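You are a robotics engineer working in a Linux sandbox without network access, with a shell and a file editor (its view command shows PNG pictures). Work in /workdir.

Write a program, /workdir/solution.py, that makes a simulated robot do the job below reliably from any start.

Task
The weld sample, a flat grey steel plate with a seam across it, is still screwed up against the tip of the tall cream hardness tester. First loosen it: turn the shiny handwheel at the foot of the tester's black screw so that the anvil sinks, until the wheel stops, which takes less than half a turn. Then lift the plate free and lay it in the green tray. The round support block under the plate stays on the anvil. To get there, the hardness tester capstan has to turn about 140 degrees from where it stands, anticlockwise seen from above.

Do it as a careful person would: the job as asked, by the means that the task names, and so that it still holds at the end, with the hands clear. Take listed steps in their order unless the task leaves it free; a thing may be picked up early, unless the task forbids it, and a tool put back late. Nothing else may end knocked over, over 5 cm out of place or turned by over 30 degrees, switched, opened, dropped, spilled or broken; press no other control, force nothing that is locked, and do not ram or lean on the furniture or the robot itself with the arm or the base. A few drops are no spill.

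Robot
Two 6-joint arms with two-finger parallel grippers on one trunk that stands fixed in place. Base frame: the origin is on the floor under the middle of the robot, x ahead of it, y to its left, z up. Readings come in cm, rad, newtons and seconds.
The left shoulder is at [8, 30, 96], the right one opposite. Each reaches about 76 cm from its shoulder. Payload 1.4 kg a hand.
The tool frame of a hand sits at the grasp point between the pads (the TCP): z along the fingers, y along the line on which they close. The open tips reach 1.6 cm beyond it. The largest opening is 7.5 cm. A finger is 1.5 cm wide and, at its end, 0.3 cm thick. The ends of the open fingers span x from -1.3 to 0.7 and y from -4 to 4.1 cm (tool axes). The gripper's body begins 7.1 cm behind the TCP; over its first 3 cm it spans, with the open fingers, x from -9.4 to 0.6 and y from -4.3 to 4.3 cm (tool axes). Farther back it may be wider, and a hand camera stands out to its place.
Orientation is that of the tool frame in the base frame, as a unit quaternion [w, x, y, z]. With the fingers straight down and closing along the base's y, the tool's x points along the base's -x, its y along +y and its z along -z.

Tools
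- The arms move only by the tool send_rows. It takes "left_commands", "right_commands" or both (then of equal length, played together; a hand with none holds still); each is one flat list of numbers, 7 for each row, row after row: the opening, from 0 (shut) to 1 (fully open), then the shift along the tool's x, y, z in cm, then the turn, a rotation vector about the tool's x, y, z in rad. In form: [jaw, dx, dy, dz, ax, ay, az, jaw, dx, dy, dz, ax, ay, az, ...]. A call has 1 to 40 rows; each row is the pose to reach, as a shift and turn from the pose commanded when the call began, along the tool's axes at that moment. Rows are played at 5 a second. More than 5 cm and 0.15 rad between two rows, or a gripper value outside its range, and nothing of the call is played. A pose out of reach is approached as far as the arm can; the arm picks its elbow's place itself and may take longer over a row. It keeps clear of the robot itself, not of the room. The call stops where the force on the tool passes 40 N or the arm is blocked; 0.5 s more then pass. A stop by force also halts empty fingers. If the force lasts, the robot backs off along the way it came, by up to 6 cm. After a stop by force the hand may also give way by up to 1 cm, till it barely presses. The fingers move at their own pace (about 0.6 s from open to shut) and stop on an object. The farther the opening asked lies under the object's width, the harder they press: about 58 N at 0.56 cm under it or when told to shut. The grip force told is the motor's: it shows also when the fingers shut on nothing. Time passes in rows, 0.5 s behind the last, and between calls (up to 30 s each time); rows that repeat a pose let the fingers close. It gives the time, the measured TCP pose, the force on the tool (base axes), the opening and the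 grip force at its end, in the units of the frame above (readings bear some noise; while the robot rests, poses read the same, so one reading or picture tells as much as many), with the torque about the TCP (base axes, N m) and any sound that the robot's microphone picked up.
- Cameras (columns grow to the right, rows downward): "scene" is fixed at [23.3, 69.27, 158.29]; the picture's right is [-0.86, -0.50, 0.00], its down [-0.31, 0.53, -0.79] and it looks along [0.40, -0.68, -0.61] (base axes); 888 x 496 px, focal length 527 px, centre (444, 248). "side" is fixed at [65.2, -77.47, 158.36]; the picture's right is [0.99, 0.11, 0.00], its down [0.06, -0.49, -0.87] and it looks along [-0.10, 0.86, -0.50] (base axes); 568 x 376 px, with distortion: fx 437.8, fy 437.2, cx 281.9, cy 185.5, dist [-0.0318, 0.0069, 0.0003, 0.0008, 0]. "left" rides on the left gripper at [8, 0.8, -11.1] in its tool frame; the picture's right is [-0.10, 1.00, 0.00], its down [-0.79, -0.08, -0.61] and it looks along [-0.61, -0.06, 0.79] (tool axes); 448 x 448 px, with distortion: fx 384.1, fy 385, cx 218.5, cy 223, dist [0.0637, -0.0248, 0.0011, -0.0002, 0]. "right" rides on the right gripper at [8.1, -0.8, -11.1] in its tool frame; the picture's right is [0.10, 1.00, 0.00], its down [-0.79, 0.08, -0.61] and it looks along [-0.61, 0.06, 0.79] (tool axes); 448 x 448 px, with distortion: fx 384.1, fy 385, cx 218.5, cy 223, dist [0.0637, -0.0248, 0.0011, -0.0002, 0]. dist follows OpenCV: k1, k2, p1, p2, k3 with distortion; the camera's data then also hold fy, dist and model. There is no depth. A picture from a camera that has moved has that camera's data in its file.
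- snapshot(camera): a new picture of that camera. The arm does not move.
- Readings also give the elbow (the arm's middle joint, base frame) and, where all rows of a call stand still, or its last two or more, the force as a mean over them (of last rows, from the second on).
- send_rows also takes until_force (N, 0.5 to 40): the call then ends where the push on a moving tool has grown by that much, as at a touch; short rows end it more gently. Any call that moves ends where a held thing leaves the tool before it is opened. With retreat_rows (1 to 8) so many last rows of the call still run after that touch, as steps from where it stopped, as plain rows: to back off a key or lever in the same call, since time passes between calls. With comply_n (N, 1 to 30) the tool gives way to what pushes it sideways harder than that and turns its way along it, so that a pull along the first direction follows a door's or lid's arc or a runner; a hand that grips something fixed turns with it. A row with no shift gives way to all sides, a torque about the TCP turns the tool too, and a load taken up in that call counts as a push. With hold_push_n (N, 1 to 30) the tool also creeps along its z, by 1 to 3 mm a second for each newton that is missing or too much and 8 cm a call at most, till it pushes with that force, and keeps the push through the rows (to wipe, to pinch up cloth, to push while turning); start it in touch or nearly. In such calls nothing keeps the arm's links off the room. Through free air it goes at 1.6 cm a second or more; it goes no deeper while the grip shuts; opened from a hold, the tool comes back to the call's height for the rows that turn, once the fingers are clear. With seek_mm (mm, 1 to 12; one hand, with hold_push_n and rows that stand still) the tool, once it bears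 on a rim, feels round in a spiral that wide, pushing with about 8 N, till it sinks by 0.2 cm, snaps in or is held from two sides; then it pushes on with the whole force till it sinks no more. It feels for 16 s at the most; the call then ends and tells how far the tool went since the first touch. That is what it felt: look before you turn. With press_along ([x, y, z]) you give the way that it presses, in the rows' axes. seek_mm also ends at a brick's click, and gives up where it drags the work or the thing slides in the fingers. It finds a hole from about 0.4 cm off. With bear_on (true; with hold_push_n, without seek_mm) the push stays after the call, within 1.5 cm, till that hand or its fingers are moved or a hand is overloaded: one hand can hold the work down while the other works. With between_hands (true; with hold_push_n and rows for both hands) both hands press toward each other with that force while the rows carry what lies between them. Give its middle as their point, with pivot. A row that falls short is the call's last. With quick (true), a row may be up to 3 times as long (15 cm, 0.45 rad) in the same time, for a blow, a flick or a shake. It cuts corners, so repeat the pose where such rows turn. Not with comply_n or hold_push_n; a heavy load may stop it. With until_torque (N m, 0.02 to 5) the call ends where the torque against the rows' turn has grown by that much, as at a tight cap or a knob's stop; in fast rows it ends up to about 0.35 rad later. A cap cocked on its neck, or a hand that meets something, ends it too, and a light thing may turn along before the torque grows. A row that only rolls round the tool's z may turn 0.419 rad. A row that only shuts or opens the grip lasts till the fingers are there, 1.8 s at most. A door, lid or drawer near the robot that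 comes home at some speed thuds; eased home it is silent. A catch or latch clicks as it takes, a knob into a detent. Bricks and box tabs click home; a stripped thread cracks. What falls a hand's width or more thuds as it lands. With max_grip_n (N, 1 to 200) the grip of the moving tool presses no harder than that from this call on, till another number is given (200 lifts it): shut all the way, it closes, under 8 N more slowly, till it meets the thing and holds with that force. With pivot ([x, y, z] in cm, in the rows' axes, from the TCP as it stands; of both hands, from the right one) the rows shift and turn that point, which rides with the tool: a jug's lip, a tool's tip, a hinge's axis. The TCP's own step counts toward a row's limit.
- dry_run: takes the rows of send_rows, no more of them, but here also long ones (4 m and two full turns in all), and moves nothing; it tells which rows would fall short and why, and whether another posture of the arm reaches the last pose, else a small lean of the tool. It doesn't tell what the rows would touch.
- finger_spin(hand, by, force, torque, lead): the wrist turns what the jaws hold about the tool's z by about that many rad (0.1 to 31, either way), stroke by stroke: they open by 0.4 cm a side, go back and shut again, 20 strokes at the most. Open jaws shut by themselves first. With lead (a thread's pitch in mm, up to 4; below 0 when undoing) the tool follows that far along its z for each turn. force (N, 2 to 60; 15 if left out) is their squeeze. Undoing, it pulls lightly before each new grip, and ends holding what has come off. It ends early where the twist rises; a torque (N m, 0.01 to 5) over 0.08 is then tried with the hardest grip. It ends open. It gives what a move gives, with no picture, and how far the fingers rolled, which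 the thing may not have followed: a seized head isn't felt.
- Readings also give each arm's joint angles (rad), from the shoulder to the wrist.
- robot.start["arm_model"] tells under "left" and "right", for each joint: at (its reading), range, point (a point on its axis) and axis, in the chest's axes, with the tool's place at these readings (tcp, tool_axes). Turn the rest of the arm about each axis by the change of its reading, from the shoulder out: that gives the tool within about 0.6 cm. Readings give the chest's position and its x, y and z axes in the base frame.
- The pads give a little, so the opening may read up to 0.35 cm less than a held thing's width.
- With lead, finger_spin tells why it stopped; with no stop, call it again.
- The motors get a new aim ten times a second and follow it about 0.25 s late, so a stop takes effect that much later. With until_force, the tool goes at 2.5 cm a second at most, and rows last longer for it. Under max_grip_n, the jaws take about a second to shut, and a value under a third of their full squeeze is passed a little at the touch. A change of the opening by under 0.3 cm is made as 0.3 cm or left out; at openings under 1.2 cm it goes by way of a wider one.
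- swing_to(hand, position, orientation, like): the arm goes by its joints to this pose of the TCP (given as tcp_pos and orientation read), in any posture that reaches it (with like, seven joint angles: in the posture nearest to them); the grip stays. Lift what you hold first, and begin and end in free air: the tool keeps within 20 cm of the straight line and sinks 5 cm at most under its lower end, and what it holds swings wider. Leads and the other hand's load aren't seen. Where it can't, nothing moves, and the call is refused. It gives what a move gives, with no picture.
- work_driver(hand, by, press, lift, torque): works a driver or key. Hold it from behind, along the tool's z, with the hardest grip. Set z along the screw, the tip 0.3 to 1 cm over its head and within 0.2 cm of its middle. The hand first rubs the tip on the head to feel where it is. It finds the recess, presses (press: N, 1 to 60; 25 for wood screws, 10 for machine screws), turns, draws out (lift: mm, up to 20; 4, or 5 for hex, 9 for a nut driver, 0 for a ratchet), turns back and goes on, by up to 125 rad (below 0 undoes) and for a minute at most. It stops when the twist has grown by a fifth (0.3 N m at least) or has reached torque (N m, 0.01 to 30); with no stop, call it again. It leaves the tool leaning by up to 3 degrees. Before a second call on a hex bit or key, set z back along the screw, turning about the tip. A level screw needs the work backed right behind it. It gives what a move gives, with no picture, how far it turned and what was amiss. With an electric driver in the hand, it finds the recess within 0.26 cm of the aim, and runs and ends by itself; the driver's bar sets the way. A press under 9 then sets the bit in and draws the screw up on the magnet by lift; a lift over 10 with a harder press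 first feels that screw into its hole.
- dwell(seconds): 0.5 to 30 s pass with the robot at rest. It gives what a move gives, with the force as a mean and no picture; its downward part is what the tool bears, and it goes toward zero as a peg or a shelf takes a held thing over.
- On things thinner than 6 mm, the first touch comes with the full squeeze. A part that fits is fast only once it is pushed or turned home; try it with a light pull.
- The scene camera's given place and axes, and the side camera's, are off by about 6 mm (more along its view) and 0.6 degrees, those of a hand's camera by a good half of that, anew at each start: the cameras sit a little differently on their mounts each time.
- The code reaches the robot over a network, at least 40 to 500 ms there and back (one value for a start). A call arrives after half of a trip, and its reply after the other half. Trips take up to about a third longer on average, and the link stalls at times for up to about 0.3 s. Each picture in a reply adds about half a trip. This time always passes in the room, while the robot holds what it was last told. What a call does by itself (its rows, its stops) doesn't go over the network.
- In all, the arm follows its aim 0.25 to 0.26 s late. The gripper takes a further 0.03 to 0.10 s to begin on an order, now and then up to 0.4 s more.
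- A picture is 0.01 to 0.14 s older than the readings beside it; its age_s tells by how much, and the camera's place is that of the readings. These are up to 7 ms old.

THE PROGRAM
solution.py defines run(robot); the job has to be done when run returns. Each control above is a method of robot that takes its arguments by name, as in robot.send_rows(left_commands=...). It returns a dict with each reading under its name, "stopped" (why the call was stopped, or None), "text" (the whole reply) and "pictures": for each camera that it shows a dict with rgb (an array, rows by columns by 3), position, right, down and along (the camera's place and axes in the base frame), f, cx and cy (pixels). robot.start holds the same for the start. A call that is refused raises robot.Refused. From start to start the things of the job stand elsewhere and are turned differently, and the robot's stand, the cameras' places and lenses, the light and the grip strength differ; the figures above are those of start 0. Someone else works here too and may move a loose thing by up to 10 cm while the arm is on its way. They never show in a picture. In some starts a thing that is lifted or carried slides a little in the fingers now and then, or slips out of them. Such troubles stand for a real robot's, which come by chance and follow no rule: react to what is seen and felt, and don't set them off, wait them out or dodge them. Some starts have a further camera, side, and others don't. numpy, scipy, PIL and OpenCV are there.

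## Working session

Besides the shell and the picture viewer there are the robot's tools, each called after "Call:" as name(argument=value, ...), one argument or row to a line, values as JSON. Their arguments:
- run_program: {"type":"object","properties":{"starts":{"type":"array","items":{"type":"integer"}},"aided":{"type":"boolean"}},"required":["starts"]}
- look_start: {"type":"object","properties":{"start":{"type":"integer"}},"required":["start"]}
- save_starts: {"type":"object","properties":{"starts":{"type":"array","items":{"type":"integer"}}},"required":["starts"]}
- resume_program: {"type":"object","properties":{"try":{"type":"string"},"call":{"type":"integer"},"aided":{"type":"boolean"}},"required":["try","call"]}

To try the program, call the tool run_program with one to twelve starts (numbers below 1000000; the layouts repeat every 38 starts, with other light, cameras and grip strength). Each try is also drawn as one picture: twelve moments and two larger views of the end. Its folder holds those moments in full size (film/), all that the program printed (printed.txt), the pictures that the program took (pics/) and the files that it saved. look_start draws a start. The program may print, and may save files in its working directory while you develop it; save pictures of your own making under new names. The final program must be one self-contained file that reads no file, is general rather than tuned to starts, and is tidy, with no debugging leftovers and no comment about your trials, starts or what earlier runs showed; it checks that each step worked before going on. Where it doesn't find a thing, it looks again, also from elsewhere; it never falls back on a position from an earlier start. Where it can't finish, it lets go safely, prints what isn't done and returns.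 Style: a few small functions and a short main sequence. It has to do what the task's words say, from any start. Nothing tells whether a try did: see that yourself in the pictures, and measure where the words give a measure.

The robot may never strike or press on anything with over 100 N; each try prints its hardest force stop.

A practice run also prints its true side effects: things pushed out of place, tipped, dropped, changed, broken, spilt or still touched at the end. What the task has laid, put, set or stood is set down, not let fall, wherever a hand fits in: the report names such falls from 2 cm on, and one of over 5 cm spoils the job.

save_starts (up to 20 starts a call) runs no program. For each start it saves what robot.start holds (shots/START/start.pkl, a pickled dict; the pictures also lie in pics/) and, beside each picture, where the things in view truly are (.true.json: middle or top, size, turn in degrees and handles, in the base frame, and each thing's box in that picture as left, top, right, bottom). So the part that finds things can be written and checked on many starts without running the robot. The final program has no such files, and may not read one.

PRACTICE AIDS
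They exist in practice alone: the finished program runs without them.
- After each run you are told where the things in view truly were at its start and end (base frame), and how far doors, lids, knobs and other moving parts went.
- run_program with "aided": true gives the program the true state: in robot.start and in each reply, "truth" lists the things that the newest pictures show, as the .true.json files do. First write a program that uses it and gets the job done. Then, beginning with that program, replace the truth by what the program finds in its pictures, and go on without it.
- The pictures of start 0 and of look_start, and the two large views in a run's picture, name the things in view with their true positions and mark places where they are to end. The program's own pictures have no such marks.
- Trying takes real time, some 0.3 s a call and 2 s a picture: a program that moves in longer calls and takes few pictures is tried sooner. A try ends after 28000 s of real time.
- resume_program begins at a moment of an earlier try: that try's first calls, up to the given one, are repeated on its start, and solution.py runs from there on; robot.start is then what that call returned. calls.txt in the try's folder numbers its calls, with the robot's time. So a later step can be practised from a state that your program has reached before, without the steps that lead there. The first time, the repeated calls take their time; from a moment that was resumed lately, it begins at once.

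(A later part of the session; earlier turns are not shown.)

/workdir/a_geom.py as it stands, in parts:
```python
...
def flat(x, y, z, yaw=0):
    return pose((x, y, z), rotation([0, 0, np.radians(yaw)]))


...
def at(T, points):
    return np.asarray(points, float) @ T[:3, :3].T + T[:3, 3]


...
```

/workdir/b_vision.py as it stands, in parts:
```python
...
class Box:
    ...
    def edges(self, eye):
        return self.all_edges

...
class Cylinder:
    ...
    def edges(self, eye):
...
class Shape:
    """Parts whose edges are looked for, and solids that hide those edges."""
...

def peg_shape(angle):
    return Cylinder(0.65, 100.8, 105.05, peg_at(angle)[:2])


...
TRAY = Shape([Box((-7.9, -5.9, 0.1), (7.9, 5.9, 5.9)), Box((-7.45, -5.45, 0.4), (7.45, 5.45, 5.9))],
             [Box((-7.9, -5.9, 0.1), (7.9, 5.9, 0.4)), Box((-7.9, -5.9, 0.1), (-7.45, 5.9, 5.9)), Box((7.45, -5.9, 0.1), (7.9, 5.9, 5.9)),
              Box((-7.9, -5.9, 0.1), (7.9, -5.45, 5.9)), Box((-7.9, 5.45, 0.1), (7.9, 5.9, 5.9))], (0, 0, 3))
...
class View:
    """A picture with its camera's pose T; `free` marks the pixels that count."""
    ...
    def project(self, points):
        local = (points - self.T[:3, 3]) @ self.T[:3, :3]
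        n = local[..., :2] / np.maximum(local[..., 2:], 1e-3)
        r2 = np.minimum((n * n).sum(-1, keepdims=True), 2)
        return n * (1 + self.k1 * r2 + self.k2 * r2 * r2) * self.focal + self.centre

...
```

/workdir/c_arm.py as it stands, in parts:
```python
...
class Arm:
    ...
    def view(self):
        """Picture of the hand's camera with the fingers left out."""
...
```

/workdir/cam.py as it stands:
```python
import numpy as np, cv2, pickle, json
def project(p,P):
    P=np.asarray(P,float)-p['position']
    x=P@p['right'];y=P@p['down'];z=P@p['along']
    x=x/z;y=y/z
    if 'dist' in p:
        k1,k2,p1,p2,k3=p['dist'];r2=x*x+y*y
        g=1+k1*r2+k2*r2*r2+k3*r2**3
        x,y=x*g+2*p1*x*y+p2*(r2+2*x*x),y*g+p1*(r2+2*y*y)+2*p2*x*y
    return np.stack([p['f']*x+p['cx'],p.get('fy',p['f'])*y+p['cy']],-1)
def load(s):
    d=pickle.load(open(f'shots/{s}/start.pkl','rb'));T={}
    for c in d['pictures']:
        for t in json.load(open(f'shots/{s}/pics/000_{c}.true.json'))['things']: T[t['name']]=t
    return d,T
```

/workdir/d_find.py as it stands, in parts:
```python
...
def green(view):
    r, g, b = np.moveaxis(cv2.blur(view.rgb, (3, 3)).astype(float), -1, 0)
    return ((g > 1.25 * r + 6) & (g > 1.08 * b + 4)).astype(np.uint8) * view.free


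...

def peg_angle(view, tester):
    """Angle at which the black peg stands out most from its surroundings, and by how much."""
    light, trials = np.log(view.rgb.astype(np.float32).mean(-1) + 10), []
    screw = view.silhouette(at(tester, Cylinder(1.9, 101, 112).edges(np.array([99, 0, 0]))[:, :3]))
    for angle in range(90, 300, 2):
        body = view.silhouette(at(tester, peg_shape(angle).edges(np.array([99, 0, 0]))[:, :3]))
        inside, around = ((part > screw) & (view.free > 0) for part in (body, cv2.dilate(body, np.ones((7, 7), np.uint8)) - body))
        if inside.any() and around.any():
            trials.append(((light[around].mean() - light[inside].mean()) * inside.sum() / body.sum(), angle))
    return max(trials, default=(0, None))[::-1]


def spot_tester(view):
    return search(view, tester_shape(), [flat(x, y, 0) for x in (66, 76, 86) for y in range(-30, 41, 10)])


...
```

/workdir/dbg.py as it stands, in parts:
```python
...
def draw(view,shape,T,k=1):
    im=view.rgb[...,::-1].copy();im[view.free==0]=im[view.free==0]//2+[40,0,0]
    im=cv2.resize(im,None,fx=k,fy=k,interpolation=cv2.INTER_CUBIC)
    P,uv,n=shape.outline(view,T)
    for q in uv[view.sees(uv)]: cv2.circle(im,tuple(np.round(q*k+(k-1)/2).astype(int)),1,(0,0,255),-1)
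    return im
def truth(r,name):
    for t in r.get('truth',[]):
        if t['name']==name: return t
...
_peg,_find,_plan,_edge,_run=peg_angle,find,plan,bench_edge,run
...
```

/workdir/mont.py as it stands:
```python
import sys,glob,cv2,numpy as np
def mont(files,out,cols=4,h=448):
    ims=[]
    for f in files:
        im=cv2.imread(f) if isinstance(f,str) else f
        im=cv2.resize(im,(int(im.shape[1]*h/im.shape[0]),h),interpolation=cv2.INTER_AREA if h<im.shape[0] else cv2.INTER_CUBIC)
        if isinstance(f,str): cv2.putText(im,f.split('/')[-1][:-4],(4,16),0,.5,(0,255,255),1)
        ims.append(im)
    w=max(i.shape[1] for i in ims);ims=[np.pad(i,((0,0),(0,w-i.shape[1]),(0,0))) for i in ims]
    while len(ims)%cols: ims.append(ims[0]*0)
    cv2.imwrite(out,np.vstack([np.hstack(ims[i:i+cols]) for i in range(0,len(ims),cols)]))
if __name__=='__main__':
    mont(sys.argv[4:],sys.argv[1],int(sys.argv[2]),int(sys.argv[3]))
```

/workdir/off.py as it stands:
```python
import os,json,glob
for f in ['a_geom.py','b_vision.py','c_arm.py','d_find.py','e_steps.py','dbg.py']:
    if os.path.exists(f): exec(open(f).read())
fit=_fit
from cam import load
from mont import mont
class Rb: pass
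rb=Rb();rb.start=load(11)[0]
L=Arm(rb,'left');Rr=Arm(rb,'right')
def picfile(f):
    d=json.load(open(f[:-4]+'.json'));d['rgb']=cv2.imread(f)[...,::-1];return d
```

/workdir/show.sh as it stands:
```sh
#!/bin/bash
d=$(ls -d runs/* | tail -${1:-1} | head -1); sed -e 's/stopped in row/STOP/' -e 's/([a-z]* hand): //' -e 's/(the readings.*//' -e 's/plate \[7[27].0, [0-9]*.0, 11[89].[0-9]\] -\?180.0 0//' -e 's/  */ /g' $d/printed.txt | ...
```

Call:
run_program(
  starts=[1,12],
  aided=true,
)

```text
start 1: the program ran to its end; ended at 123 s after 66 calls; force stops 0; side effects: none; picture: runs/012_start1/film.png
truly, at the start (base frame, cm): hardness tester capstan middle [74.1, 5.1, 100.2], turned to 140.4 degrees (shut 0.0, open 1260.0); weld sample middle [72.0, 5.0, 119.2], turned -180.0 degrees; tested tray inside top [56.9, -39.2, 86.4], turned 179.0 degrees; tested tray middle [56.9, -39.2, 89.0], turned 179.0 degrees; hardness test block middle [64.7, -30.0, 87.5], turned -90.0 degrees; spring plunger middle [56.2, -49.0, 87.8], turned -90.0 degrees; blue plunger pin middle [56.2, -49.0, 90.4], slid to -0.0 (shut 0.0, open 1.8); spring plunger middle [56.2, -56.0, 87.8], turned -90.0 degrees; red plunger pin middle [56.2, -56.0, 90.4], slid to -0.0 (shut 0.0, open 1.8); hardness test block middle [73.2, -30.0, 87.5], turned -90.0 degrees; spring plunger middle [56.2, -63.0, 87.8], turned -90.0 degrees; yellow plunger pin middle [56.2, -63.0, 90.4], slid to -0.0 (shut 0.0, open 1.8)
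truly, at the end (base frame, cm): hardness tester capstan middle [74.2, 4.9, 100.2], turned to 0.6 degrees (shut 0.0, open 1260.0); weld sample middle [57.2, -38.7, 87.2], turned 177.0 degrees; tested tray inside top [56.8, -38.9, 86.4], turned 177.0 degrees; tested tray middle [56.8, -38.9, 89.0], turned 177.0 degrees; blue plunger pin middle [56.2, -49.0, 90.4], slid to -0.0 (shut 0.0, open 1.8); spring plunger middle [56.2, -49.0, 87.8], turned -90.0 degrees; hardness test block middle [64.7, -30.0, 87.5], turned -90.0 degrees; red plunger pin middle [56.2, -56.0, 90.4], slid to -0.0 (shut 0.0, open 1.8); spring plunger middle [56.2, -56.0, 87.8], turned -90.0 degrees; hardness test block middle [73.2, -30.0, 87.5], turned -90.0 degrees; yellow plunger pin middle [56.2, -63.0, 90.4], slid to -0.0 (shut 0.0, open 1.8); spring plunger middle [56.2, -63.0, 87.8], turned -90.0 degrees
truly, parts that move: hardness tester capstan turns from 0 (shut) to 1260 (open) degrees: 140.4 at the start, -0 to 140.4 on the way, 0.6 at the end; blue plunger pin slides from 0 (shut) to 18 (open) mm: -0 at the start, -0 to -0 on the way, -0 at the end; red plunger pin slides from 0 (shut) to 18 (open) mm: -0 at the start, -0 to -0 on the way, -0 at the end; yellow plunger pin slides from 0 (shut) to 18 (open) mm: -0 at the start, -0 to -0 on the way, -0 at the end; hardness tester anvil slides from 0 (shut) to 35 (open) mm: 3.9 at the start, -0 to 3.9 on the way, 0 at the end; hardness tester indenter slides from 0 (shut) to 6 (open) mm: -0 at the start, -0 to -0 on the way, -0 at the end; hardness tester power button slides from 0 (shut) to 3 (open) mm: -0 at the start, -0 to -0 on the way, -0 at the end; hardness tester start button slides from 0 (shut) to 3 (open) mm: -0 at the start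, -0 to -0 on the way, -0 at the end
[  1. -14.  -0.] e [-0.2  0.4  0.4] lag 1.0 F [-12.   6.  -4.] w 7.5 sl 0.55 
#34 l1 [ 70.8   4.9 119.2] [  0. -13.  -0.] e [-0.1 -0.   0.3] lag 1.0 F [-10.   6.  -4.] w 7.5 sl 0.51 
#35 l1 [ 70.9   5.1 119.2] [  0. -12.   0.] e [-0.   0.1  0.3] lag 0.2 F [-8.  4. -3.] w 7.5 sl 0.51 
#36 l1 [ 70.8   4.8 118.7] [  0. -12.   0.] e [-0.1 -0.1 -0.2] lag 0.7 F [1. 0. 2.] w 7.5 sl 0.52 
#37 grip 0 6.0 49.9 
#39 l2 [51.4 -9.8 87.7] [ 1. -6. -0.] e [ 0.6 -0.8  1.3] lag 1.7 F [-4.  5.  8.] w 6.0 sl 1.33 
    truth peg 269.4 plate [52.7, -9.8, 87.7] -179.0 5 tray [56.9, -39.2] 179.0
#41 grip 7.5 7.48 0.3 
#42 l7 [ 44.3  -9.5 100. ] [ 1. -5.  0.] e [ 0.5 -0.5 -0.4] lag 1.2 F [ 1. -2. -3.] w 7.48 sl 1.59 
#43 l17 [ 35.6  30.2 102. ] [ 4. 83.  3.] e [-0.1 -0.1 -0.5] lag 0.5 F [ 0. -3.  1.] w 7.48 sl 1.22 
#44 r6 [ 35.8 -29.9 102.6] [-3. 84. -4.] e [0.2 0.  0.2] lag 0.5 F [-1. -1. -2.] w 7.5 sl 1.17 
#45 r9 [ 44.9  -9.7 104. ] [ 1. 60. -0.] e [ 0.1  0.3 -0.2] lag 0.3 F [-7. -5. -6.] w 7.5 sl 0.90 
#46 r4 [ 47.4 -10.1  95.5] [ 1. 60. -0.] e [ 0.1 -0.2 -0.3] lag 0.6 F [0. 1. 2.] w 7.5 sl 1.16 
#47 fit 0.87 [ 0.1 -0.5 -0.1] [-2.   0.1 -0.8]
#48 r3 [50.4 -9.9 90.6] [ 1. 60. -0.] e [ 0.1 -0.  -0.1] lag 0.5 F [-6. -4. -1.] w 7.5 sl 1.14 
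#49 fit 0.84 [ 0.  -0.1  0.1] [-0.2  0.  -0.1]
#50 r1 [50.3 -9.8 90.5] [ 1. 60. -0.] e [ 0.   0.  -0.1] lag 0.6 F [8. 5. 1.] w 7.5 sl 1.14 
#51 r6 [51.4 -9.9 87.7] [ 1. 61. -0.] e [-0.4 -0.1  0.3] lag 1.1 F [-8. -2.  2.] w 7.5 sl 1.14 
#52 grip 0 6.0 50.3 
#53 r11 [ 51.6 -10.   99.1] [ 1. 60.  0.] e [-0.2 -0.2  0.1] lag 4.1 F [ -5.  -2. -10.] w 6.0 sl 0.70 
#54 r15 [ 47.8 -39.5  99.6] [-2. 60. -1.] e [-0.2 -0.3  0.2] lag 4.1 F [ -7.   2. -11.] w 6.0 sl 1.22 
#55 fit 0.91 [-0.1  0.7  0.2] [-0.  -0.3  0. ]
#56 r4 [ 56.1 -39.3  97.9] [-1. 60. -1.] e [ 0.  -0.1  0.5] lag 4.1 F [-11.   2. -12.] w 6.0 sl 0.82 
#57 fit 0.51 [ 0.  -0.1  0.2] [-1.4  1.5  2.6]
#58 r1 [ 56.  -39.2  97.9] [-1. 60. -1.] e [-0.1  0.   0.5] lag 4.0 F [ 4. -2. -5.] w 6.0 sl 0.73 
#59 r18 [ 55.8 -39.2  87.5] [ 0. 60.  1.] e [-0.3  0.1 -0.2] lag 0.7 F [-6.  1.  2.] w 6.0 sl 1.12 
    truth peg 269.4 plate [57.2, -38.8, 87.2] 178.0 0 tray [56.9, -39.1] 178.0
#61 grip 6.5 6.32 0.0 
#62 r11 [ 55.9 -39.1  97.7] [ 0. 60.  1.] e [-0.   0.   0.1] lag 0.4 F [ 0. -1. -0.] w 6.62 sl 0.75 
#63 grip 7.5 7.5 0.0 
#65 r10 [ 35.3 -29.9 102.3] [-2. 82. -3.] e [-0.3  0.1 -0.2] lag 0.3 F [ 6. -1.  4.] w 7.5 sl 1.20 
    truth peg 269.4 plate [57.2, -38.7, 87.2] 177.0 0 tray [56.8, -38.9] 177.0

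start 12: the program ran to its end; ended at 209 s after 124 calls; force stops 0; side effects: none; picture: runs/012_start12/film.png
truly, at the start (base frame, cm): hardness tester capstan middle [79.1, 20.1, 100.2], turned to 140.4 degrees (shut 0.0, open 1260.0); weld sample middle [77.0, 20.0, 119.2], turned -180.0 degrees; tested tray inside top [61.9, -14.8, 86.4], turned 179.0 degrees; spring plunger middle [61.2, -31.6, 87.8], turned -90.0 degrees; red plunger pin middle [61.2, -31.6, 90.4], slid to -0.0 (shut 0.0, open 1.8); spring plunger middle [61.2, -24.6, 87.8], turned -90.0 degrees; blue plunger pin middle [61.2, -24.6, 90.4], slid to -0.0 (shut 0.0, open 1.8); spring plunger middle [61.2, -38.6, 87.8], turned -90.0 degrees; yellow plunger pin middle [61.2, -38.6, 90.4], slid to -0.0 (shut 0.0, open 1.8); tested tray middle [61.9, -14.8, 89.0], turned 179.0 degrees; rubber test block middle [61.2, -57.0, 87.2], turned -90.0 degrees; hardness test block middle [69.7, -5.6, 87.5], turned -90.0 degrees; rubber test block middle [61.2, -64.5, 87.2], turned -90.0 degrees
truly, at the end (base frame, cm): hardness tester capstan middle [79.2, 19.9, 100.2], turned to 5.4 degrees (shut 0.0, open 1260.0); weld sample middle [59.8, -14.9, 87.2], turned 176.0 degrees; tested tray inside top [60.0, -14.9, 86.4], turned 177.0 degrees; red plunger pin middle [61.2, -31.6, 90.4], slid to -0.0 (shut 0.0, open 1.8); blue plunger pin middle [61.2, -24.6, 90.4], slid to -0.0 (shut 0.0, open 1.8); spring plunger middle [61.2, -31.6, 87.8], turned -90.0 degrees; spring plunger middle [61.2, -24.6, 87.8], turned -90.0 degrees; yellow plunger pin middle [61.2, -38.6, 90.4], slid to -0.0 (shut 0.0, open 1.8); spring plunger middle [61.2, -38.6, 87.8], turned -90.0 degrees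; tested tray middle [60.0, -14.9, 89.0], turned 177.0 degrees; hardness test block middle [69.7, -5.6, 87.5], turned -90.0 degrees
truly, parts that move: hardness tester capstan turns from 0 (shut) to 1260 (open) degrees: 140.4 at the start, -0 to 140.4 on the way, 5.4 at the end; red plunger pin slides from 0 (shut) to 18 (open) mm: -0 at the start, -0 to -0 on the way, -0 at the end; blue plunger pin slides from 0 (shut) to 18 (open) mm: -0 at the start, -0 to -0 on the way, -0 at the end; yellow plunger pin slides from 0 (shut) to 18 (open) mm: -0 at the start, -0 to -0 on the way, -0 at the end; hardness tester anvil slides from 0 (shut) to 35 (open) mm: 3.9 at the start, -0 to 3.9 on the way, 0.2 at the end; hardness tester power button slides from 0 (shut) to 3 (open) mm: -0 at the start, -0 to -0 on the way, -0 at the end; hardness tester start button slides from 0 (shut) to 3 (open) mm: -0 at the start, -0 to -0 on the way, -0 at the end; hardness tester indenter slides from 0 (shut) to 6 (open) mm: -0 at the start, -0 to -0 on the way, -0 at the end
   truth peg 264.6 plate [58.1, 2.4, 87.9] -179.0 8 tray [61.9, -14.8] 179.0
#94 grip 7.5 7.49 0.4 
#95 l7 [ 49.1   0.9 100. ] [-0. -2.  1.] e [-0.1 -0.1 -0.4] lag 0.5 F [ 3. -1. -1.] w 7.49 sl 1.85 
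#96 l15 [ 35.3  30.3 103.5] [ 5. 84.  4.] e [-0.   0.1  0.3] lag 0.4 F [-7. -0. -4.] w 7.49 sl 1.12 
#97 r6 [ 35.8 -30.1 102.7] [-2. 84. -2.] e [ 0.  -0.   0.2] lag 0.4 F [-2.  0. -4.] w 7.5 sl 1.18 
#98 r14 [ 47.4   1.1 102.7] [ 1. 50.  0.] e [-0.   0.2  0.1] lag 0.3 F [-7. -8. -5.] w 7.5 sl 0.62 
#99 r4 [50.7  0.6 94.5] [ 0. 50. -0.] e [ 0.1 -0.2 -0.3] lag 0.7 F [1. 1. 3.] w 7.5 sl 0.86 
#100 fit 0.93 [0.8 1.6 0.5] [-1.4 -1.9  0.7]
#101 r3 [54.8  0.6 90.3] [ 0. 50.  0.] e [ 0.2 -0.2  0.1] lag 0.4 F [-10.  -8.  -2.] w 7.5 sl 0.63 
#102 fit 0.80 [-0.  0.  0.] [-0.1 -0.3 -0.3]
#103 r1 [54.4  0.7 89.9] [-0. 50. -0.] e [-0.1 -0.2 -0.2] lag 0.4 F [-10.  -9.  -2.] w 7.5 sl 0.64 
#104 r1 [54.9  1.1 91. ] [ 1. 49.  1.] e [0.4 0.2 0.9] lag 0.4 F [-0. -0. -0.] w 7.5 sl 0.60 
#105 r1 [54.4  0.9 90. ] [ 0. 50.  0.] e [-0.1  0.  -0.2] lag 0.4 F [5. 4. 1.] w 7.5 sl 0.63 
#106 r1 [54.6  0.7 90.2] [ 0. 50. -1.] e [ 0.  -0.2  0. ] lag 0.1 F [-5. -4. -2.] w 7.5 sl 0.63 
#107 r6 [56.6  0.9 88.1] [ 1. 49.  0.] e [0.1 0.  0.9] lag 1.2 F [-8. -4.  1.] w 7.5 sl 0.55 
#108 grip 0 5.98 59.9 
#109 r11 [56.7  1.1 98.4] [ 6. 40.  7.] e [ 0.2  0.2 -0.4] lag 8.3 F [ 8.  7. -7.] w 5.98 sl 0.62 
#110 r9 [ 53.  -15.7  99.1] [-1. 49. -0.] e [ 0.4 -0.3 -0.2] lag 5.6 F [ 8.  5. -4.] w 5.98 sl 1.14 
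#111 fit 0.28 [-4.8 -2.7 -1.7] [ 1.4  1.4 -1.6]
#112 r4 [ 60.8 -15.7  97.9] [-1. 49.  0.] e [ 0.2 -0.2  0.7] lag 5.5 F [-2.  0. -7.] w 5.98 sl 0.68 
#113 r1 [ 60.7 -15.2  97.7] [-1. 49.  1.] e [0.1 0.3 0.4] lag 5.4 F [-10.  -4. -10.] w 5.98 sl 0.66 
#114 fit 0.54 [-0.5 -0.9  0.4] [-1.6  1.1 -1.6]
#115 r1 [ 60.9 -15.6  98. ] [-1. 49.  0.] e [ 0.3 -0.1  0.7] lag 5.1 F [-10.  -4. -11.] w 5.98 sl 0.59 
#116 r1 [ 60.6 -15.5  97.1] [-1. 50. -0.] e [-0.1  0.  -0.1] lag 4.8 F [ 3.  1. -4.] w 5.98 sl 0.62 
#117 r17 [ 60.6 -15.4  87.8] [-1. 50.  1.] e [-0.   0.1  0.3] lag 1.3 F [-11.  -4.   1.] w 5.98 sl 0.99 
    truth peg 264.6 plate [61.5, -14.7, 87.3] 177.0 1 tray [61.9, -14.7] 178.0
#119 grip 6.5 6.19 0.1 
#120 r11 [ 60.7 -15.4  97.9] [-1. 49.  1.] e [0.1 0.1 0. ] lag 0.4 F [-12.  -5.  -4.] w 6.48 sl 0.58 
#121 grip 7.5 7.48 0.1 
#123 r12 [ 35.5 -30.2 102.5] [-2. 84. -2.] e [-0.3 -0.1  0. ] lag 0.2 F [7. 2. 4.] w 7.48 sl 1.17 
    truth peg 264.6 plate [59.8, -14.9, 87.2] 176.0 0 tray [60.0, -14.9] 177.0
```

```bash
cd /workdir; ./show.sh 2 | head -36; echo; ./show.sh 1 | head -100 | grep -v ' l1 '
```

```text
FOUND tester [74.4 5. -0. ] 1.0
 truth peg 129.6 tray [56.9, -39.2] 179.0
edge [ 0.5 0. 28. ]
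#2 l6 [ 35.7 30.3 102.6] [ 5. 84. 4.] e [0. 0. 0.1] lag 0.6 F [-1. -0. -3.] w 7.5 sl 1.19 
#3 l11 [ 50.7 9.9 112. ] [-12. 35. 0.] e [-0.2 -0.1 -0. ] lag 0.6 F [-6. 4. -6.] w 7.5 sl 1.01 
#4 fit 0.59 [ 0.3 1. -0.5] [-1.6 0.3 0. ]
peg 132 0.87 truth peg 129.6 tray [56.9, -39.2] 179.0
#5 l8 [ 64. 13. 106.1] [-30. 8. -36.] e [-0. 0.2 -0.6] lag 0.2 F [-6. -1. -0.] w 7.5 sl 1.33 
#6 fit 0.55 [-0.2 -1. -0.3] [-0.1 1. -0.1]
#7 l6 [ 70.8 8.8 105.7] [-30. 8. -35.] e [-0.1 -0. 0.1] lag 0.7 F [-13. 3. -3.] w 7.5 sl 0.85 
#8 l23 [ 67. 1.7 105.3] [-24. 8. -34.] e [ 1.8 2.7 -0.3] lag 3.7 F [ 5. 2. -0.] w 7.5 sl 1.04 
#9 l6 [ 60. 6.7 108. ] [-24. 8. -34.] e [ 0.2 0.2 -0.3] lag 0.7 F [ 6. -2. 1.] w 7.5 sl 1.46 
#10 l8 [ 50.9 10. 112.1] [-12. 35. 0.] e [0. 0. 0.1] lag 0.4 F [-7. 5. -6.] w 7.5 sl 1.02 
#11 fit 0.53 [0.7 0.9 0.7] [ 0.1 -0.9 1.5]
peg 192 0.74 truth peg 191.5 tray [56.9, -39.2] 179.0
#12 l8 [ 60.5 7.4 108.2] [-22. 8. -35.] e [ 0.2 0.3 -0.3] lag 0.8 F [ 2. -0. 3.] w 7.5 sl 1.42 
#13 fit 0.55 [-0.8 -0.7 -0.4] [-0.4 0.3 -1.1]
#14 grip 1.5 1.52 0.0 
#15 l2 [ 63. 6.1 103.8] [-22. 9. -35.] e [-0.1 0. -0.2] lag 0.7 F [-8. 2. -1.] w 1.52 sl 1.42 
#16 l1 [ 65.1 5.4 103.9] [-22. 8. -35.] e [0.2 0.1 0.1] lag 0.6 F [-9. 4. -0.] w 1.52 sl 1.30 
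#17 l14 [ 71.2 -0.7 103.7] [-24. 8. -35.] e [-0.6 -0.9 0.2] lag 1.5 F [-17. 7. -2.] w 1.52 sl 0.67 
#18 l6 [ 71.8 -0.9 103.3] [-27. 12. -36.] e [-2.8 -1.7 -0.2] lag 0.0 F [-0. 1. 1.] w 1.52 sl 0.43 STOP 6 (left): the force on the tool changed by as much as was asked; th
#19 l5 [ 63.9 1.5 107.7] [-26. 11. -36.] e [ 0.3 -0.3 0.1] lag 0.8 F [ 9. -3. 1.] w 1.52 sl 1.09 
#20 grip 7.5 7.5 0.1 
#21 l7 [ 50.8 9.7 112.2] [-11. 33. 0.] e [-0.2 -0.3 0.2] lag 0.8 F [ 2. -0. -1.] w 7.5 sl 1.09 
#22 fit 0.59 [0.5 0.9 0.3] [ 0.3 -0.5 -0.1]
peg 272 0.92 truth peg 269.4 tray [56.9, -39.2] 179.0
FOUND tray [ 57.1 -39.3 86. ] -1.0
 truth peg 269.4 tray [56.9, -39.2] 179.0
PLAN right 60 [51.6 -9. ] 0
#24 l9 [ 59.1 4.7 118.8] [ 1. -13. 0.] e [-0.2 -0.2 -0.1] lag 0.4 F [-7. 5. -3.] w 7.5 sl 1.35 
#25 fit 0.64 [ 0.4 -1.5 0.3] [-1.1 -0.2 -0.5]
#26 l3 [ 63.7 5.4 119.2] [ 1. -14. -0.] e [-0.1 0.4 0.3] lag 0.9 F [-10. 5. -4.] w 7.5 sl 1.08 
#27 l1 [ 63.8 4.8 119.1] [ 0. -13. -0.] e [-0.1 -0.2 0.2] lag 0.9 F [1. 0. 1.] w 7.5 sl 1.06 
#28 fit 0.65 [-0.4 -0.1 -0. ] [-0.1 0.5 0. ]
#29 l1 [ 63.8 4.9 118.3] [ 0. -13. -0.] e [-0.1 -0.1 -0.6] lag 0.6 F [ 9. -5. 2.] w 7.5 sl 1.08 

FOUND tester [79.1 19. -0. ] -3.0
 truth peg 129.6 tray [61.9, -14.8] 179.0
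edge [ 0.5 0. 27.2]
#2 l6 [ 35.4 30.2 103.3] [ 3. 82. 3.] e [ 0. -0. 0.1] lag 0.5 F [-0. -1. -1.] w 7.5 sl 1.21 
#3 l10 [ 55.6 23.8 111.8] [-13. 35. -0.] e [-0. -0.2 -0.2] lag 0.6 F [-6. 1. -5.] w 7.5 sl 0.99 
#4 fit 0.58 [-0. 0.7 -3.1] [ 1.9 2.5 -0.7]
peg 130 0.78 truth peg 129.6 tray [61.9, -14.8] 179.0
#5 l7 [ 68.8 27.3 106.8] [-30. 8. -35.] e [-0.1 0.4 0.1] lag 0.3 F [-6. -3. -0.] w 7.5 sl 0.97 
#6 fit 0.49 [0.2 0.6 0.5] [-0.8 0.5 -0.2]
#7 l6 [ 75.5 22.8 104.6] [-30. 9. -36.] e [-0.2 -0.2 -1. ] lag 0.6 F [-3. 1. 1.] w 7.5 sl 0.04 
#11 l24 [ 70. 12.9 105.1] [-30. 9. -35.] e [ 0.1 -0.2 -0.6] lag 1.0 F [ 8. -0. 0.] w 7.5 sl 0.90 
#12 l5 [ 63.4 18.5 108.2] [-30. 8. -35.] e [ 0.3 0.2 -0. ] lag 0.6 F [ 8. -0. 0.] w 7.5 sl 1.29 
#13 l8 [ 55.7 23.8 112.2] [-12. 35. 0.] e [ 0.1 -0.2 0.2] lag 0.8 F [-6. 2. -4.] w 7.5 sl 0.95 
#14 fit 0.52 [ 0.2 -0.4 0.1] [ 1. -0.3 -1.8]
peg 196 0.78 truth peg 193.2 tray [61.9, -14.8] 179.0
#15 l8 [ 65. 21. 108.2] [-22. 8. -35.] e [-0.1 0.1 -0.3] lag 0.8 F [ 4. -0. 2.] w 7.5 sl 1.25 
#16 fit 0.44 [0.4 0.6 0.2] [ 0.1 -1.2 2. ]
#17 grip 1.5 1.53 0.0 
#18 l3 [ 67.9 19.5 104.1] [-22. 8. -35.] e [ 0.1 -0.3 0.1] lag 0.3 F [1. 1. 1.] w 1.53 sl 1.20 
#20 l14 [ 75.8 13.4 103.1] [-24. 9. -36.] e [-0.5 -0.9 -0.4] lag 0.7 F [9. 0. 2.] w 1.52 sl 0.37 
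#21 l6 [ 76. 13.3 103.5] [-24. 8. -36.] e [-3.1 -1.5 -0. ] lag 0.0 F [-4. -0. -0.] w 1.53 sl 0.33 STOP 2 (left): the force on the tool changed by as much as was asked; th
#22 l5 [ 67.5 16. 106.2] [-24. 9. -36.] e [-0.1 0.3 -1.2] lag 1.2 F [ 1. 0. -3.] w 1.53 sl 1.13 
#23 grip 7.5 7.48 0.0 
#24 l8 [ 55.6 24.2 111.9] [-11. 35. 0.] e [-0. 0.1 -0.1] lag 1.0 F [-1. 1. -3.] w 7.48 sl 0.98 
#25 fit 0.54 [-0.8 -0.6 -0.6] [-0.3 1.3 -0.2]
peg 242 0.91 truth peg 255.3 tray [61.9, -14.8] 179.0
#26 l8 [ 67.8 17.3 107.8] [-22. 9. -35.] e [-0. -0.3 -0.7] lag 0.4 F [ 2. -0. 1.] w 7.48 sl 1.11 
#27 fit 0.53 [ 0.1 0.1 -0. ] [-0.6 1. 0. ]
#28 grip 1.5 1.5 0.1 
#29 l2 [ 70.6 16.3 103.7] [-21. 8. -35.] e [ 0. -0.1 -0.3] lag 0.5 F [-9. 2. 0.] w 1.5 sl 1.01 
#32 l14 [ 76.5 14.3 103.7] [-21. 8. -35.] e [ 0.2 -0. 0.2] lag 0.8 F [-2. 0. 0.] w 1.5 sl 0.37 
#33 l6 [ 76.8 14.4 102.9] [-22. 9. -35.] e [-2.3 -0.4 -0.6] lag 0.0 F [11. -1. 1.] w 1.48 sl 0.26 STOP 3 (left): the force on the tool changed by as much as was asked; th
#34 l5 [ 68.1 16.8 105.8] [-22. 11. -35.] e [-0.2 0.2 -1. ] lag 1.1 F [ 2. -0. -1.] w 1.5 sl 1.09 
#35 grip 7.5 7.5 0.1 
#36 l7 [ 55.8 24.1 112. ] [-12. 36. -0.] e [ 0.2 0.1 -0. ] lag 1.0 F [-0. 1. -2.] w 7.5 sl 0.88 
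#37 fit 0.59 [ 0. -0.2 0.2] [ 0.5 -0.9 -0.2]
peg 238 0.90 truth peg 256.5 tray [61.9, -14.8] 179.0
#38 l8 [ 67.3 17.6 107.8] [-22. 10. -36.] e [-0.1 -0.1 -0.7] lag 0.6 F [ 3. -0. 3.] w 7.5 sl 1.12 
#39 fit 0.46 [ 0.1 0.2 -0.1] [-0.8 1.3 0.6]
#40 grip 1.5 1.53 0.0 
#41 l2 [ 70.1 16.7 103.5] [-22. 9. -35.] e [-0.1 0.1 -0.5] lag 0.8 F [-7. 2. -1.] w 1.53 sl 1.04 
#44 l14 [ 76.1 14.2 103. ] [-22. 9. -35.] e [-0.2 -0.1 -0.5] lag 0.4 F [-10. 2. -2.] w 1.53 sl 0.39 
#45 l6 [ 77.1 15.3 103.8] [-21. 6. -35.] e [-2. 0.5 0.3] lag 0.4 F [-5. 0. -1.] w 1.53 sl 0.37 
#46 l5 [ 68.3 17.7 105.9] [-21. 8. -35.] e [-0.2 0.2 -1.4] lag 1.5 F [ 3. -0. -2.] w 1.53 sl 1.14 
#47 grip 7.5 7.5 0.0 
#48 l8 [ 55.9 23.8 112. ] [-12. 36. 0.] e [ 0.3 -0.2 -0. ] lag 1.0 F [-1. 1. -4.] w 7.5 sl 0.88 
#49 fit 0.58 [ 0.3 -0. 0.3] [ 0.9 -1.3 -0.5]
peg 238 0.88 truth peg 261.9 tray [61.9, -14.8] 179.0
#50 l8 [ 67.2 17.4 107.6] [-22. 10. -36.] e [-0.2 -0.3 -0.9] lag 0.4 F [-7. 2. 0.] w 7.5 sl 1.13 
#51 fit 0.46 [ 0.1 0.2 -0.1] [-0.9 0.9 0.4]
#52 grip 1.5 1.48 0.0 
#53 l2 [ 70. 16.5 103.6] [-22. 10. -35.] e [-0.2 -0.1 -0.4] lag 0.7 F [-5. 1. 2.] w 1.48 sl 1.04 
#57 l14 [ 76.1 14.2 103. ] [-22. 9. -35.] e [-0.2 -0.1 -0.5] lag 0.4 F [-5. 0. 0.] w 1.48 sl 0.40 
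#58 l6 [ 76.8 15.3 103.7] [-21. 6. -35.] e [-2.4 0.5 0.2] lag 0.3 F [-0. -0. -0.] w 1.47 sl 0.41 
#59 l5 [ 68.1 17.7 105.4] [-21. 9. -35.] e [-0.2 0.3 -1.9] lag 1.9 F [-2. 1. -3.] w 1.48 sl 1.16 
#60 grip 7.5 7.5 0.0 
#61 l8 [ 55.7 23.8 112.1] [-12. 36. 0.] e [ 0.1 -0.2 0.1] lag 0.9 F [-6. -0. -6.] w 7.5 sl 0.89 
#62 fit 0.59 [0.2 0. 0.2] [ 0.9 -0.9 -0.4]
peg 256 0.94 truth peg 260.1 tray [61.9, -14.8] 179.0
#63 l8 [ 68.8 16.8 107.6] [-22. 10. -35.] e [-0.2 -0.2 -0.9] lag 1.0 F [-7. 1. -2.] w 7.5 sl 1.01 
#64 fit 0.56 [0.3 0.2 0.2] [ 0.1 -1.1 -0.5]
#65 grip 1.5 1.5 0.0 
#66 l3 [ 71.8 15.8 103.4] [-22. 10. -35.] e [-0. -0.1 -0.6] lag 0.7 F [-11. 2. -0.] w 1.5 sl 0.90 
#71 l14 [ 76.1 14.1 103.1] [-22. 9. -35.] e [-0.2 -0.2 -0.4] lag 0.3 F [-7. 2. -0.] w 1.5 sl 0.41 
#72 l6 [ 76.7 15.3 103.6] [-21. 6. -35.] e [-2.4 0.5 0.2] lag 0.3 F [ 3. -1. 0.] w 1.5 sl 0.42 
#73 l5 [ 68. 17.8 105.5] [-21. 9. -35.] e [-0.1 0.3 -1.8] lag 1.9 F [ 2. -0. -2.] w 1.5 sl 1.16 
#74 grip 7.5 7.5 0.1 
#75 l8 [ 55.8 23.8 112. ] [-12. 36. 0.] e [ 0.2 -0.2 0. ] lag 1.0 F [-0. 1. -5.] w 7.5 sl 0.93 
#76 fit 0.57 [-0.6 -0.1 -0.4] [0.1 1.2 0.3]
peg 264 0.89 truth peg 264.6 tray [61.9, -14.8] 179.0
FOUND tray [ 61.8 -15.5 86. ] -1.0
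 truth peg 264.6 tray [61.9, -14.8] 179.0
PLAN right 50 [57.1 1. ] 0
#78 l9 [ 64.3 19. 118.4] [ 0. -10. 1.] e [ 0.2 -0.1 -0.5] lag 0.5 F [0. 1. 3.] w 7.5 sl 1.33 
#80 fit 0.66 [ 0.2 1.3 -0.7] [0.3 1.8 1.6]
#81 l2 [ 69. 19.4 118.4] [ 1. -11. 0.] e [ 0.4 0.3 -0.5] lag 0.2 F [-12. 3. -3.] w 7.5 sl 1.03 
#84 fit 0.58 [0.3 0. 0.1] [ 0.1 -1.3 0.1]
#86 l7 [ 75.4 19.3 118.4] [ 0. -10. -0.] e [ 0.4 0.2 -0.5] lag 0.1 F [-4. 0. 0.] w 7.5 sl 0.43 
```

```bash
cd /workdir && ls runs/012_start12/pics | tr '\n' ' '; python3 - <<'E'
exec(open('off.py').read())
d='runs/012_start12/'
fs=sorted(glob.glob(d+'pics/*_right.png'))
mont([d+'fit111.png',d+'fit114.png',fs[-1],'runs/012_start1/fit055.png','runs/012_start1/fit057.png',sorted(glob.glob('runs/012_start1/pics/*_right.png'))[-1],d+'fit049.png',d+'fit016.png'],'v/a.png',4,400)
E
```

```text
000_left.json 000_left.png 000_right.json 000_right.png 000_scene.json 000_scene.png 000_side.json 000_side.png 001_scene.json 001_scene.png 005_left.json 005_left.png 007_left.json 007_left.png 017_left.json 017_left.png 020_left.json 020_left.png 031_left.json 031_left.png 033_left.json 033_left.png 046_left.json 046_left.png 048_left.json 048_left.png 061_left.json 061_left.png 064_left.json 064_left.png 078_left.json 078_left.png 080_left.json 080_left.png 095_left.json 095_left.png 096_scene.json 096_scene.png 100_left.json 100_left.png 104_left.json 104_left.png 115_scene.json 115_scene.png 123_right.json 123_right.png 125_right.json 125_right.png 136_right.json 136_right.png 139_right.json 139_right.png 144_scene.json 144_scene.png 148_right.json 148_right.png 150_scene.json 150_scene.png 
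```

View /workdir/v/a.png

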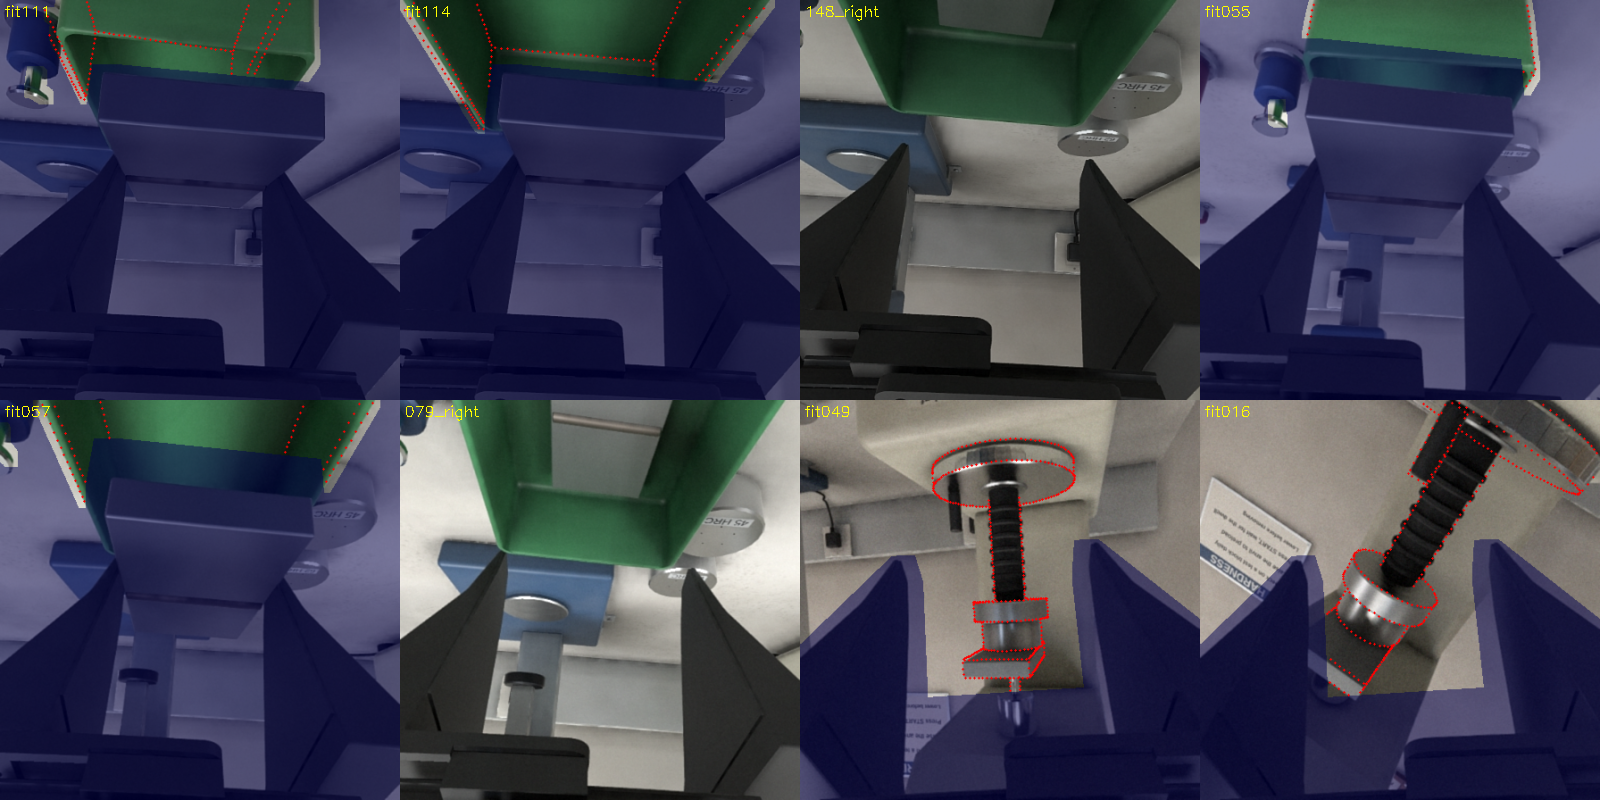

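```bash
cd /workdir && python3 - <<'E'
exec(open('off.py').read())
ims=[]
for d,pts in (('runs/012_start1/',[(52,-10,89),(57,-39,90)]),('runs/012_start12/',[(58,2,89),(61,-15,90)])):
    fs=sorted(glob.glob(d+'pics/*_scene.png'))
    for f,p in zip(fs[-3:-1],pts):
        pic=picfile(f);v=View(pic);u=v.project(np.array(p,float)).astype(int)
        ims.append(np.pad(pic['rgb'][...,::-1],((70,70),(70,70),(0,0)))[u[1]:u[1]+140,u[0]:u[0]+140].copy())
mont(ims,'v/a.png',4,420)
E
```

```text
(no output)
```

View /workdir/v/a.png

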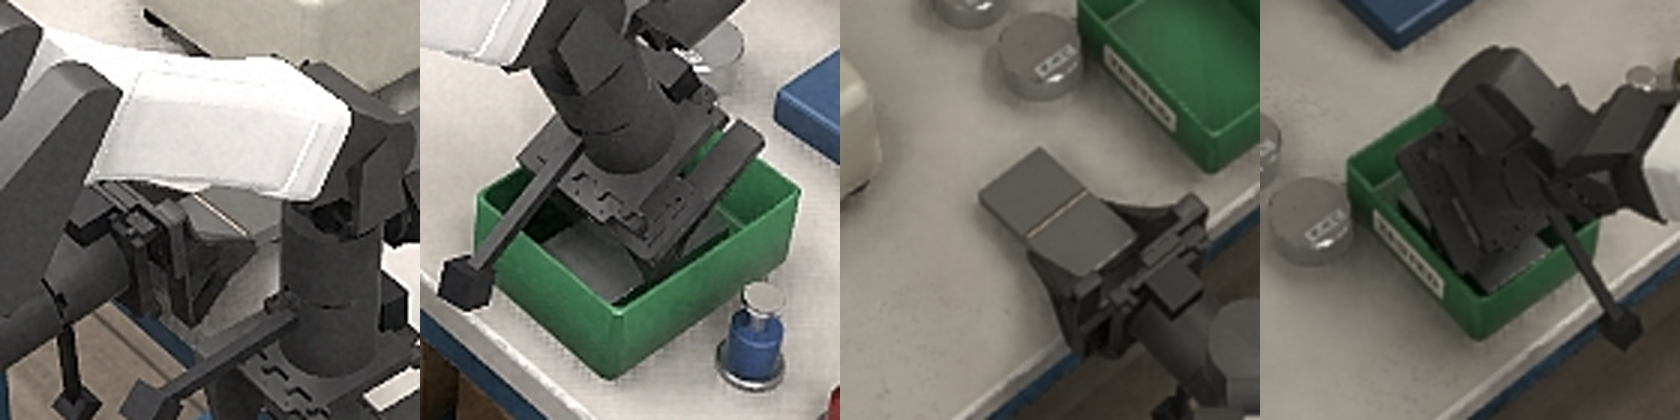

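```bash
cd /workdir && python3 - <<'E'
s=open('d_find.py').read()
old=s[s.index("def peg_angle("):s.index("def spot_tester(")]
new='''def match_tray(view, tray):
    """Move the tray over the bench till its silhouette covers the green pixels. Returns its pose and the overlap."""
    patch = green(view)

    def overlap(T):
        inside = view.silhouette(at(T, TRAY.parts[0].all_edges[::3, :3])) & view.free
        return np.count_nonzero(inside & patch) / (np.count_nonzero(inside | patch) + 1)

    for step in 3, 1.5, 0.7, 0.7, 0.3:
        moves = np.array(list(product(range(-3, 4), range(-3, 4), [0], (-3, 0, 3)))) * step
        tray = tray @ flat(*max(moves, key=lambda move: overlap(tray @ flat(*move)) - 0.002 * norm(move)))
    return tray, overlap(tray)


def peg_angle(view, tester):
    """Angle at which the black peg's upper end stands out most from its surroundings, and by how much."""
    def silhouette(part):
        return view.silhouette(at(tester, part.edges(np.array([99, 0, 0]))[:, :3]))

    light, trials = np.log(view.rgb.astype(np.float32).mean(-1) + 10), []
    clear = view.free > silhouette(Cylinder(1.9, 101, 112))
    for angle in range(90, 300):
        end = silhouette(peg_shape(angle, 103.5))
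        inside, around = clear & (end > 0), clear & (cv2.dilate(end, np.ones((7, 7), np.uint8)) > silhouette(peg_shape(angle)))
        if inside.any() and around.any():
            trials.append(((light[around].mean() - light[inside].mean()) * inside.sum() / end.sum(), angle))
    return max(trials, default=(0, None))[::-1]


'''
s=s.replace(old,new)
open('d_find.py','w').write(s)
s=open('b_vision.py').read()
s=s.replace('''def peg_shape(angle):
    return Cylinder(0.65, 100.8, 105.05''','''def peg_shape(angle, bottom=100.8):
    return Cylinder(0.65, bottom, 105.05''')
open('b_vision.py','w').write(s)
E
cat > t13.py <<'E'
exec(open('off.py').read())
import sys
for d in sys.argv[1:]:
    lg=pickle.load(open(d+'/log.pkl','rb'))
    for e in lg:
        t=truth(e['reply'],'hardness tester capstan')
        if e['parts']!=7 or not t or e['cam'][2,3]<110 or abs(e['cam'][2,2])>.25: continue
        v=View(e['reply']['pictures']['left']);v.T=e['cam'];v.free=np.unpackbits(e['free']).reshape(v.free.shape)
        print(d[-8:],e['n'],'%.2f'%e['share'],np.round(_peg(v,e['T']),2),round(270-t['now'],1))
E
python3 t13.py runs/012_start1 runs/012_start12
```

```text
2_start1 4 0.59 [132.   1.] 129.6
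2_start1 11 0.53 [192.    0.8] 191.5
2_start1 22 0.59 [271.   1.] 269.4
_start12 4 0.58 [130.    0.9] 129.6
_start12 14 0.52 [196.    0.8] 193.2
_start12 25 0.54 [253.   1.] 255.3
_start12 37 0.59 [238.    0.9] 256.5
_start12 49 0.58 [260.   1.] 261.9
_start12 62 0.59 [256.   1.] 260.1
_start12 76 0.57 [263.    0.9] 264.6
```

```bash
cd /workdir && python3 - <<'E'
exec(open('off.py').read())
lg=pickle.load(open('runs/012_start12/log.pkl','rb'));ims=[]
for e in lg:
    if e['n'] in (37,49):
        v=View(e['reply']['pictures']['left']);v.T=e['cam'];v.free=np.unpackbits(e['free']).reshape(v.free.shape)
        for a in (238,257):
            p=peg_shape(a);im=draw(v,Shape([p],[p],(0,0,0)),e['T'],5);ims.append(im[250:850,650:1150])
mont(ims,'v/a.png',4,400)
E
```

```text
(no output)
```

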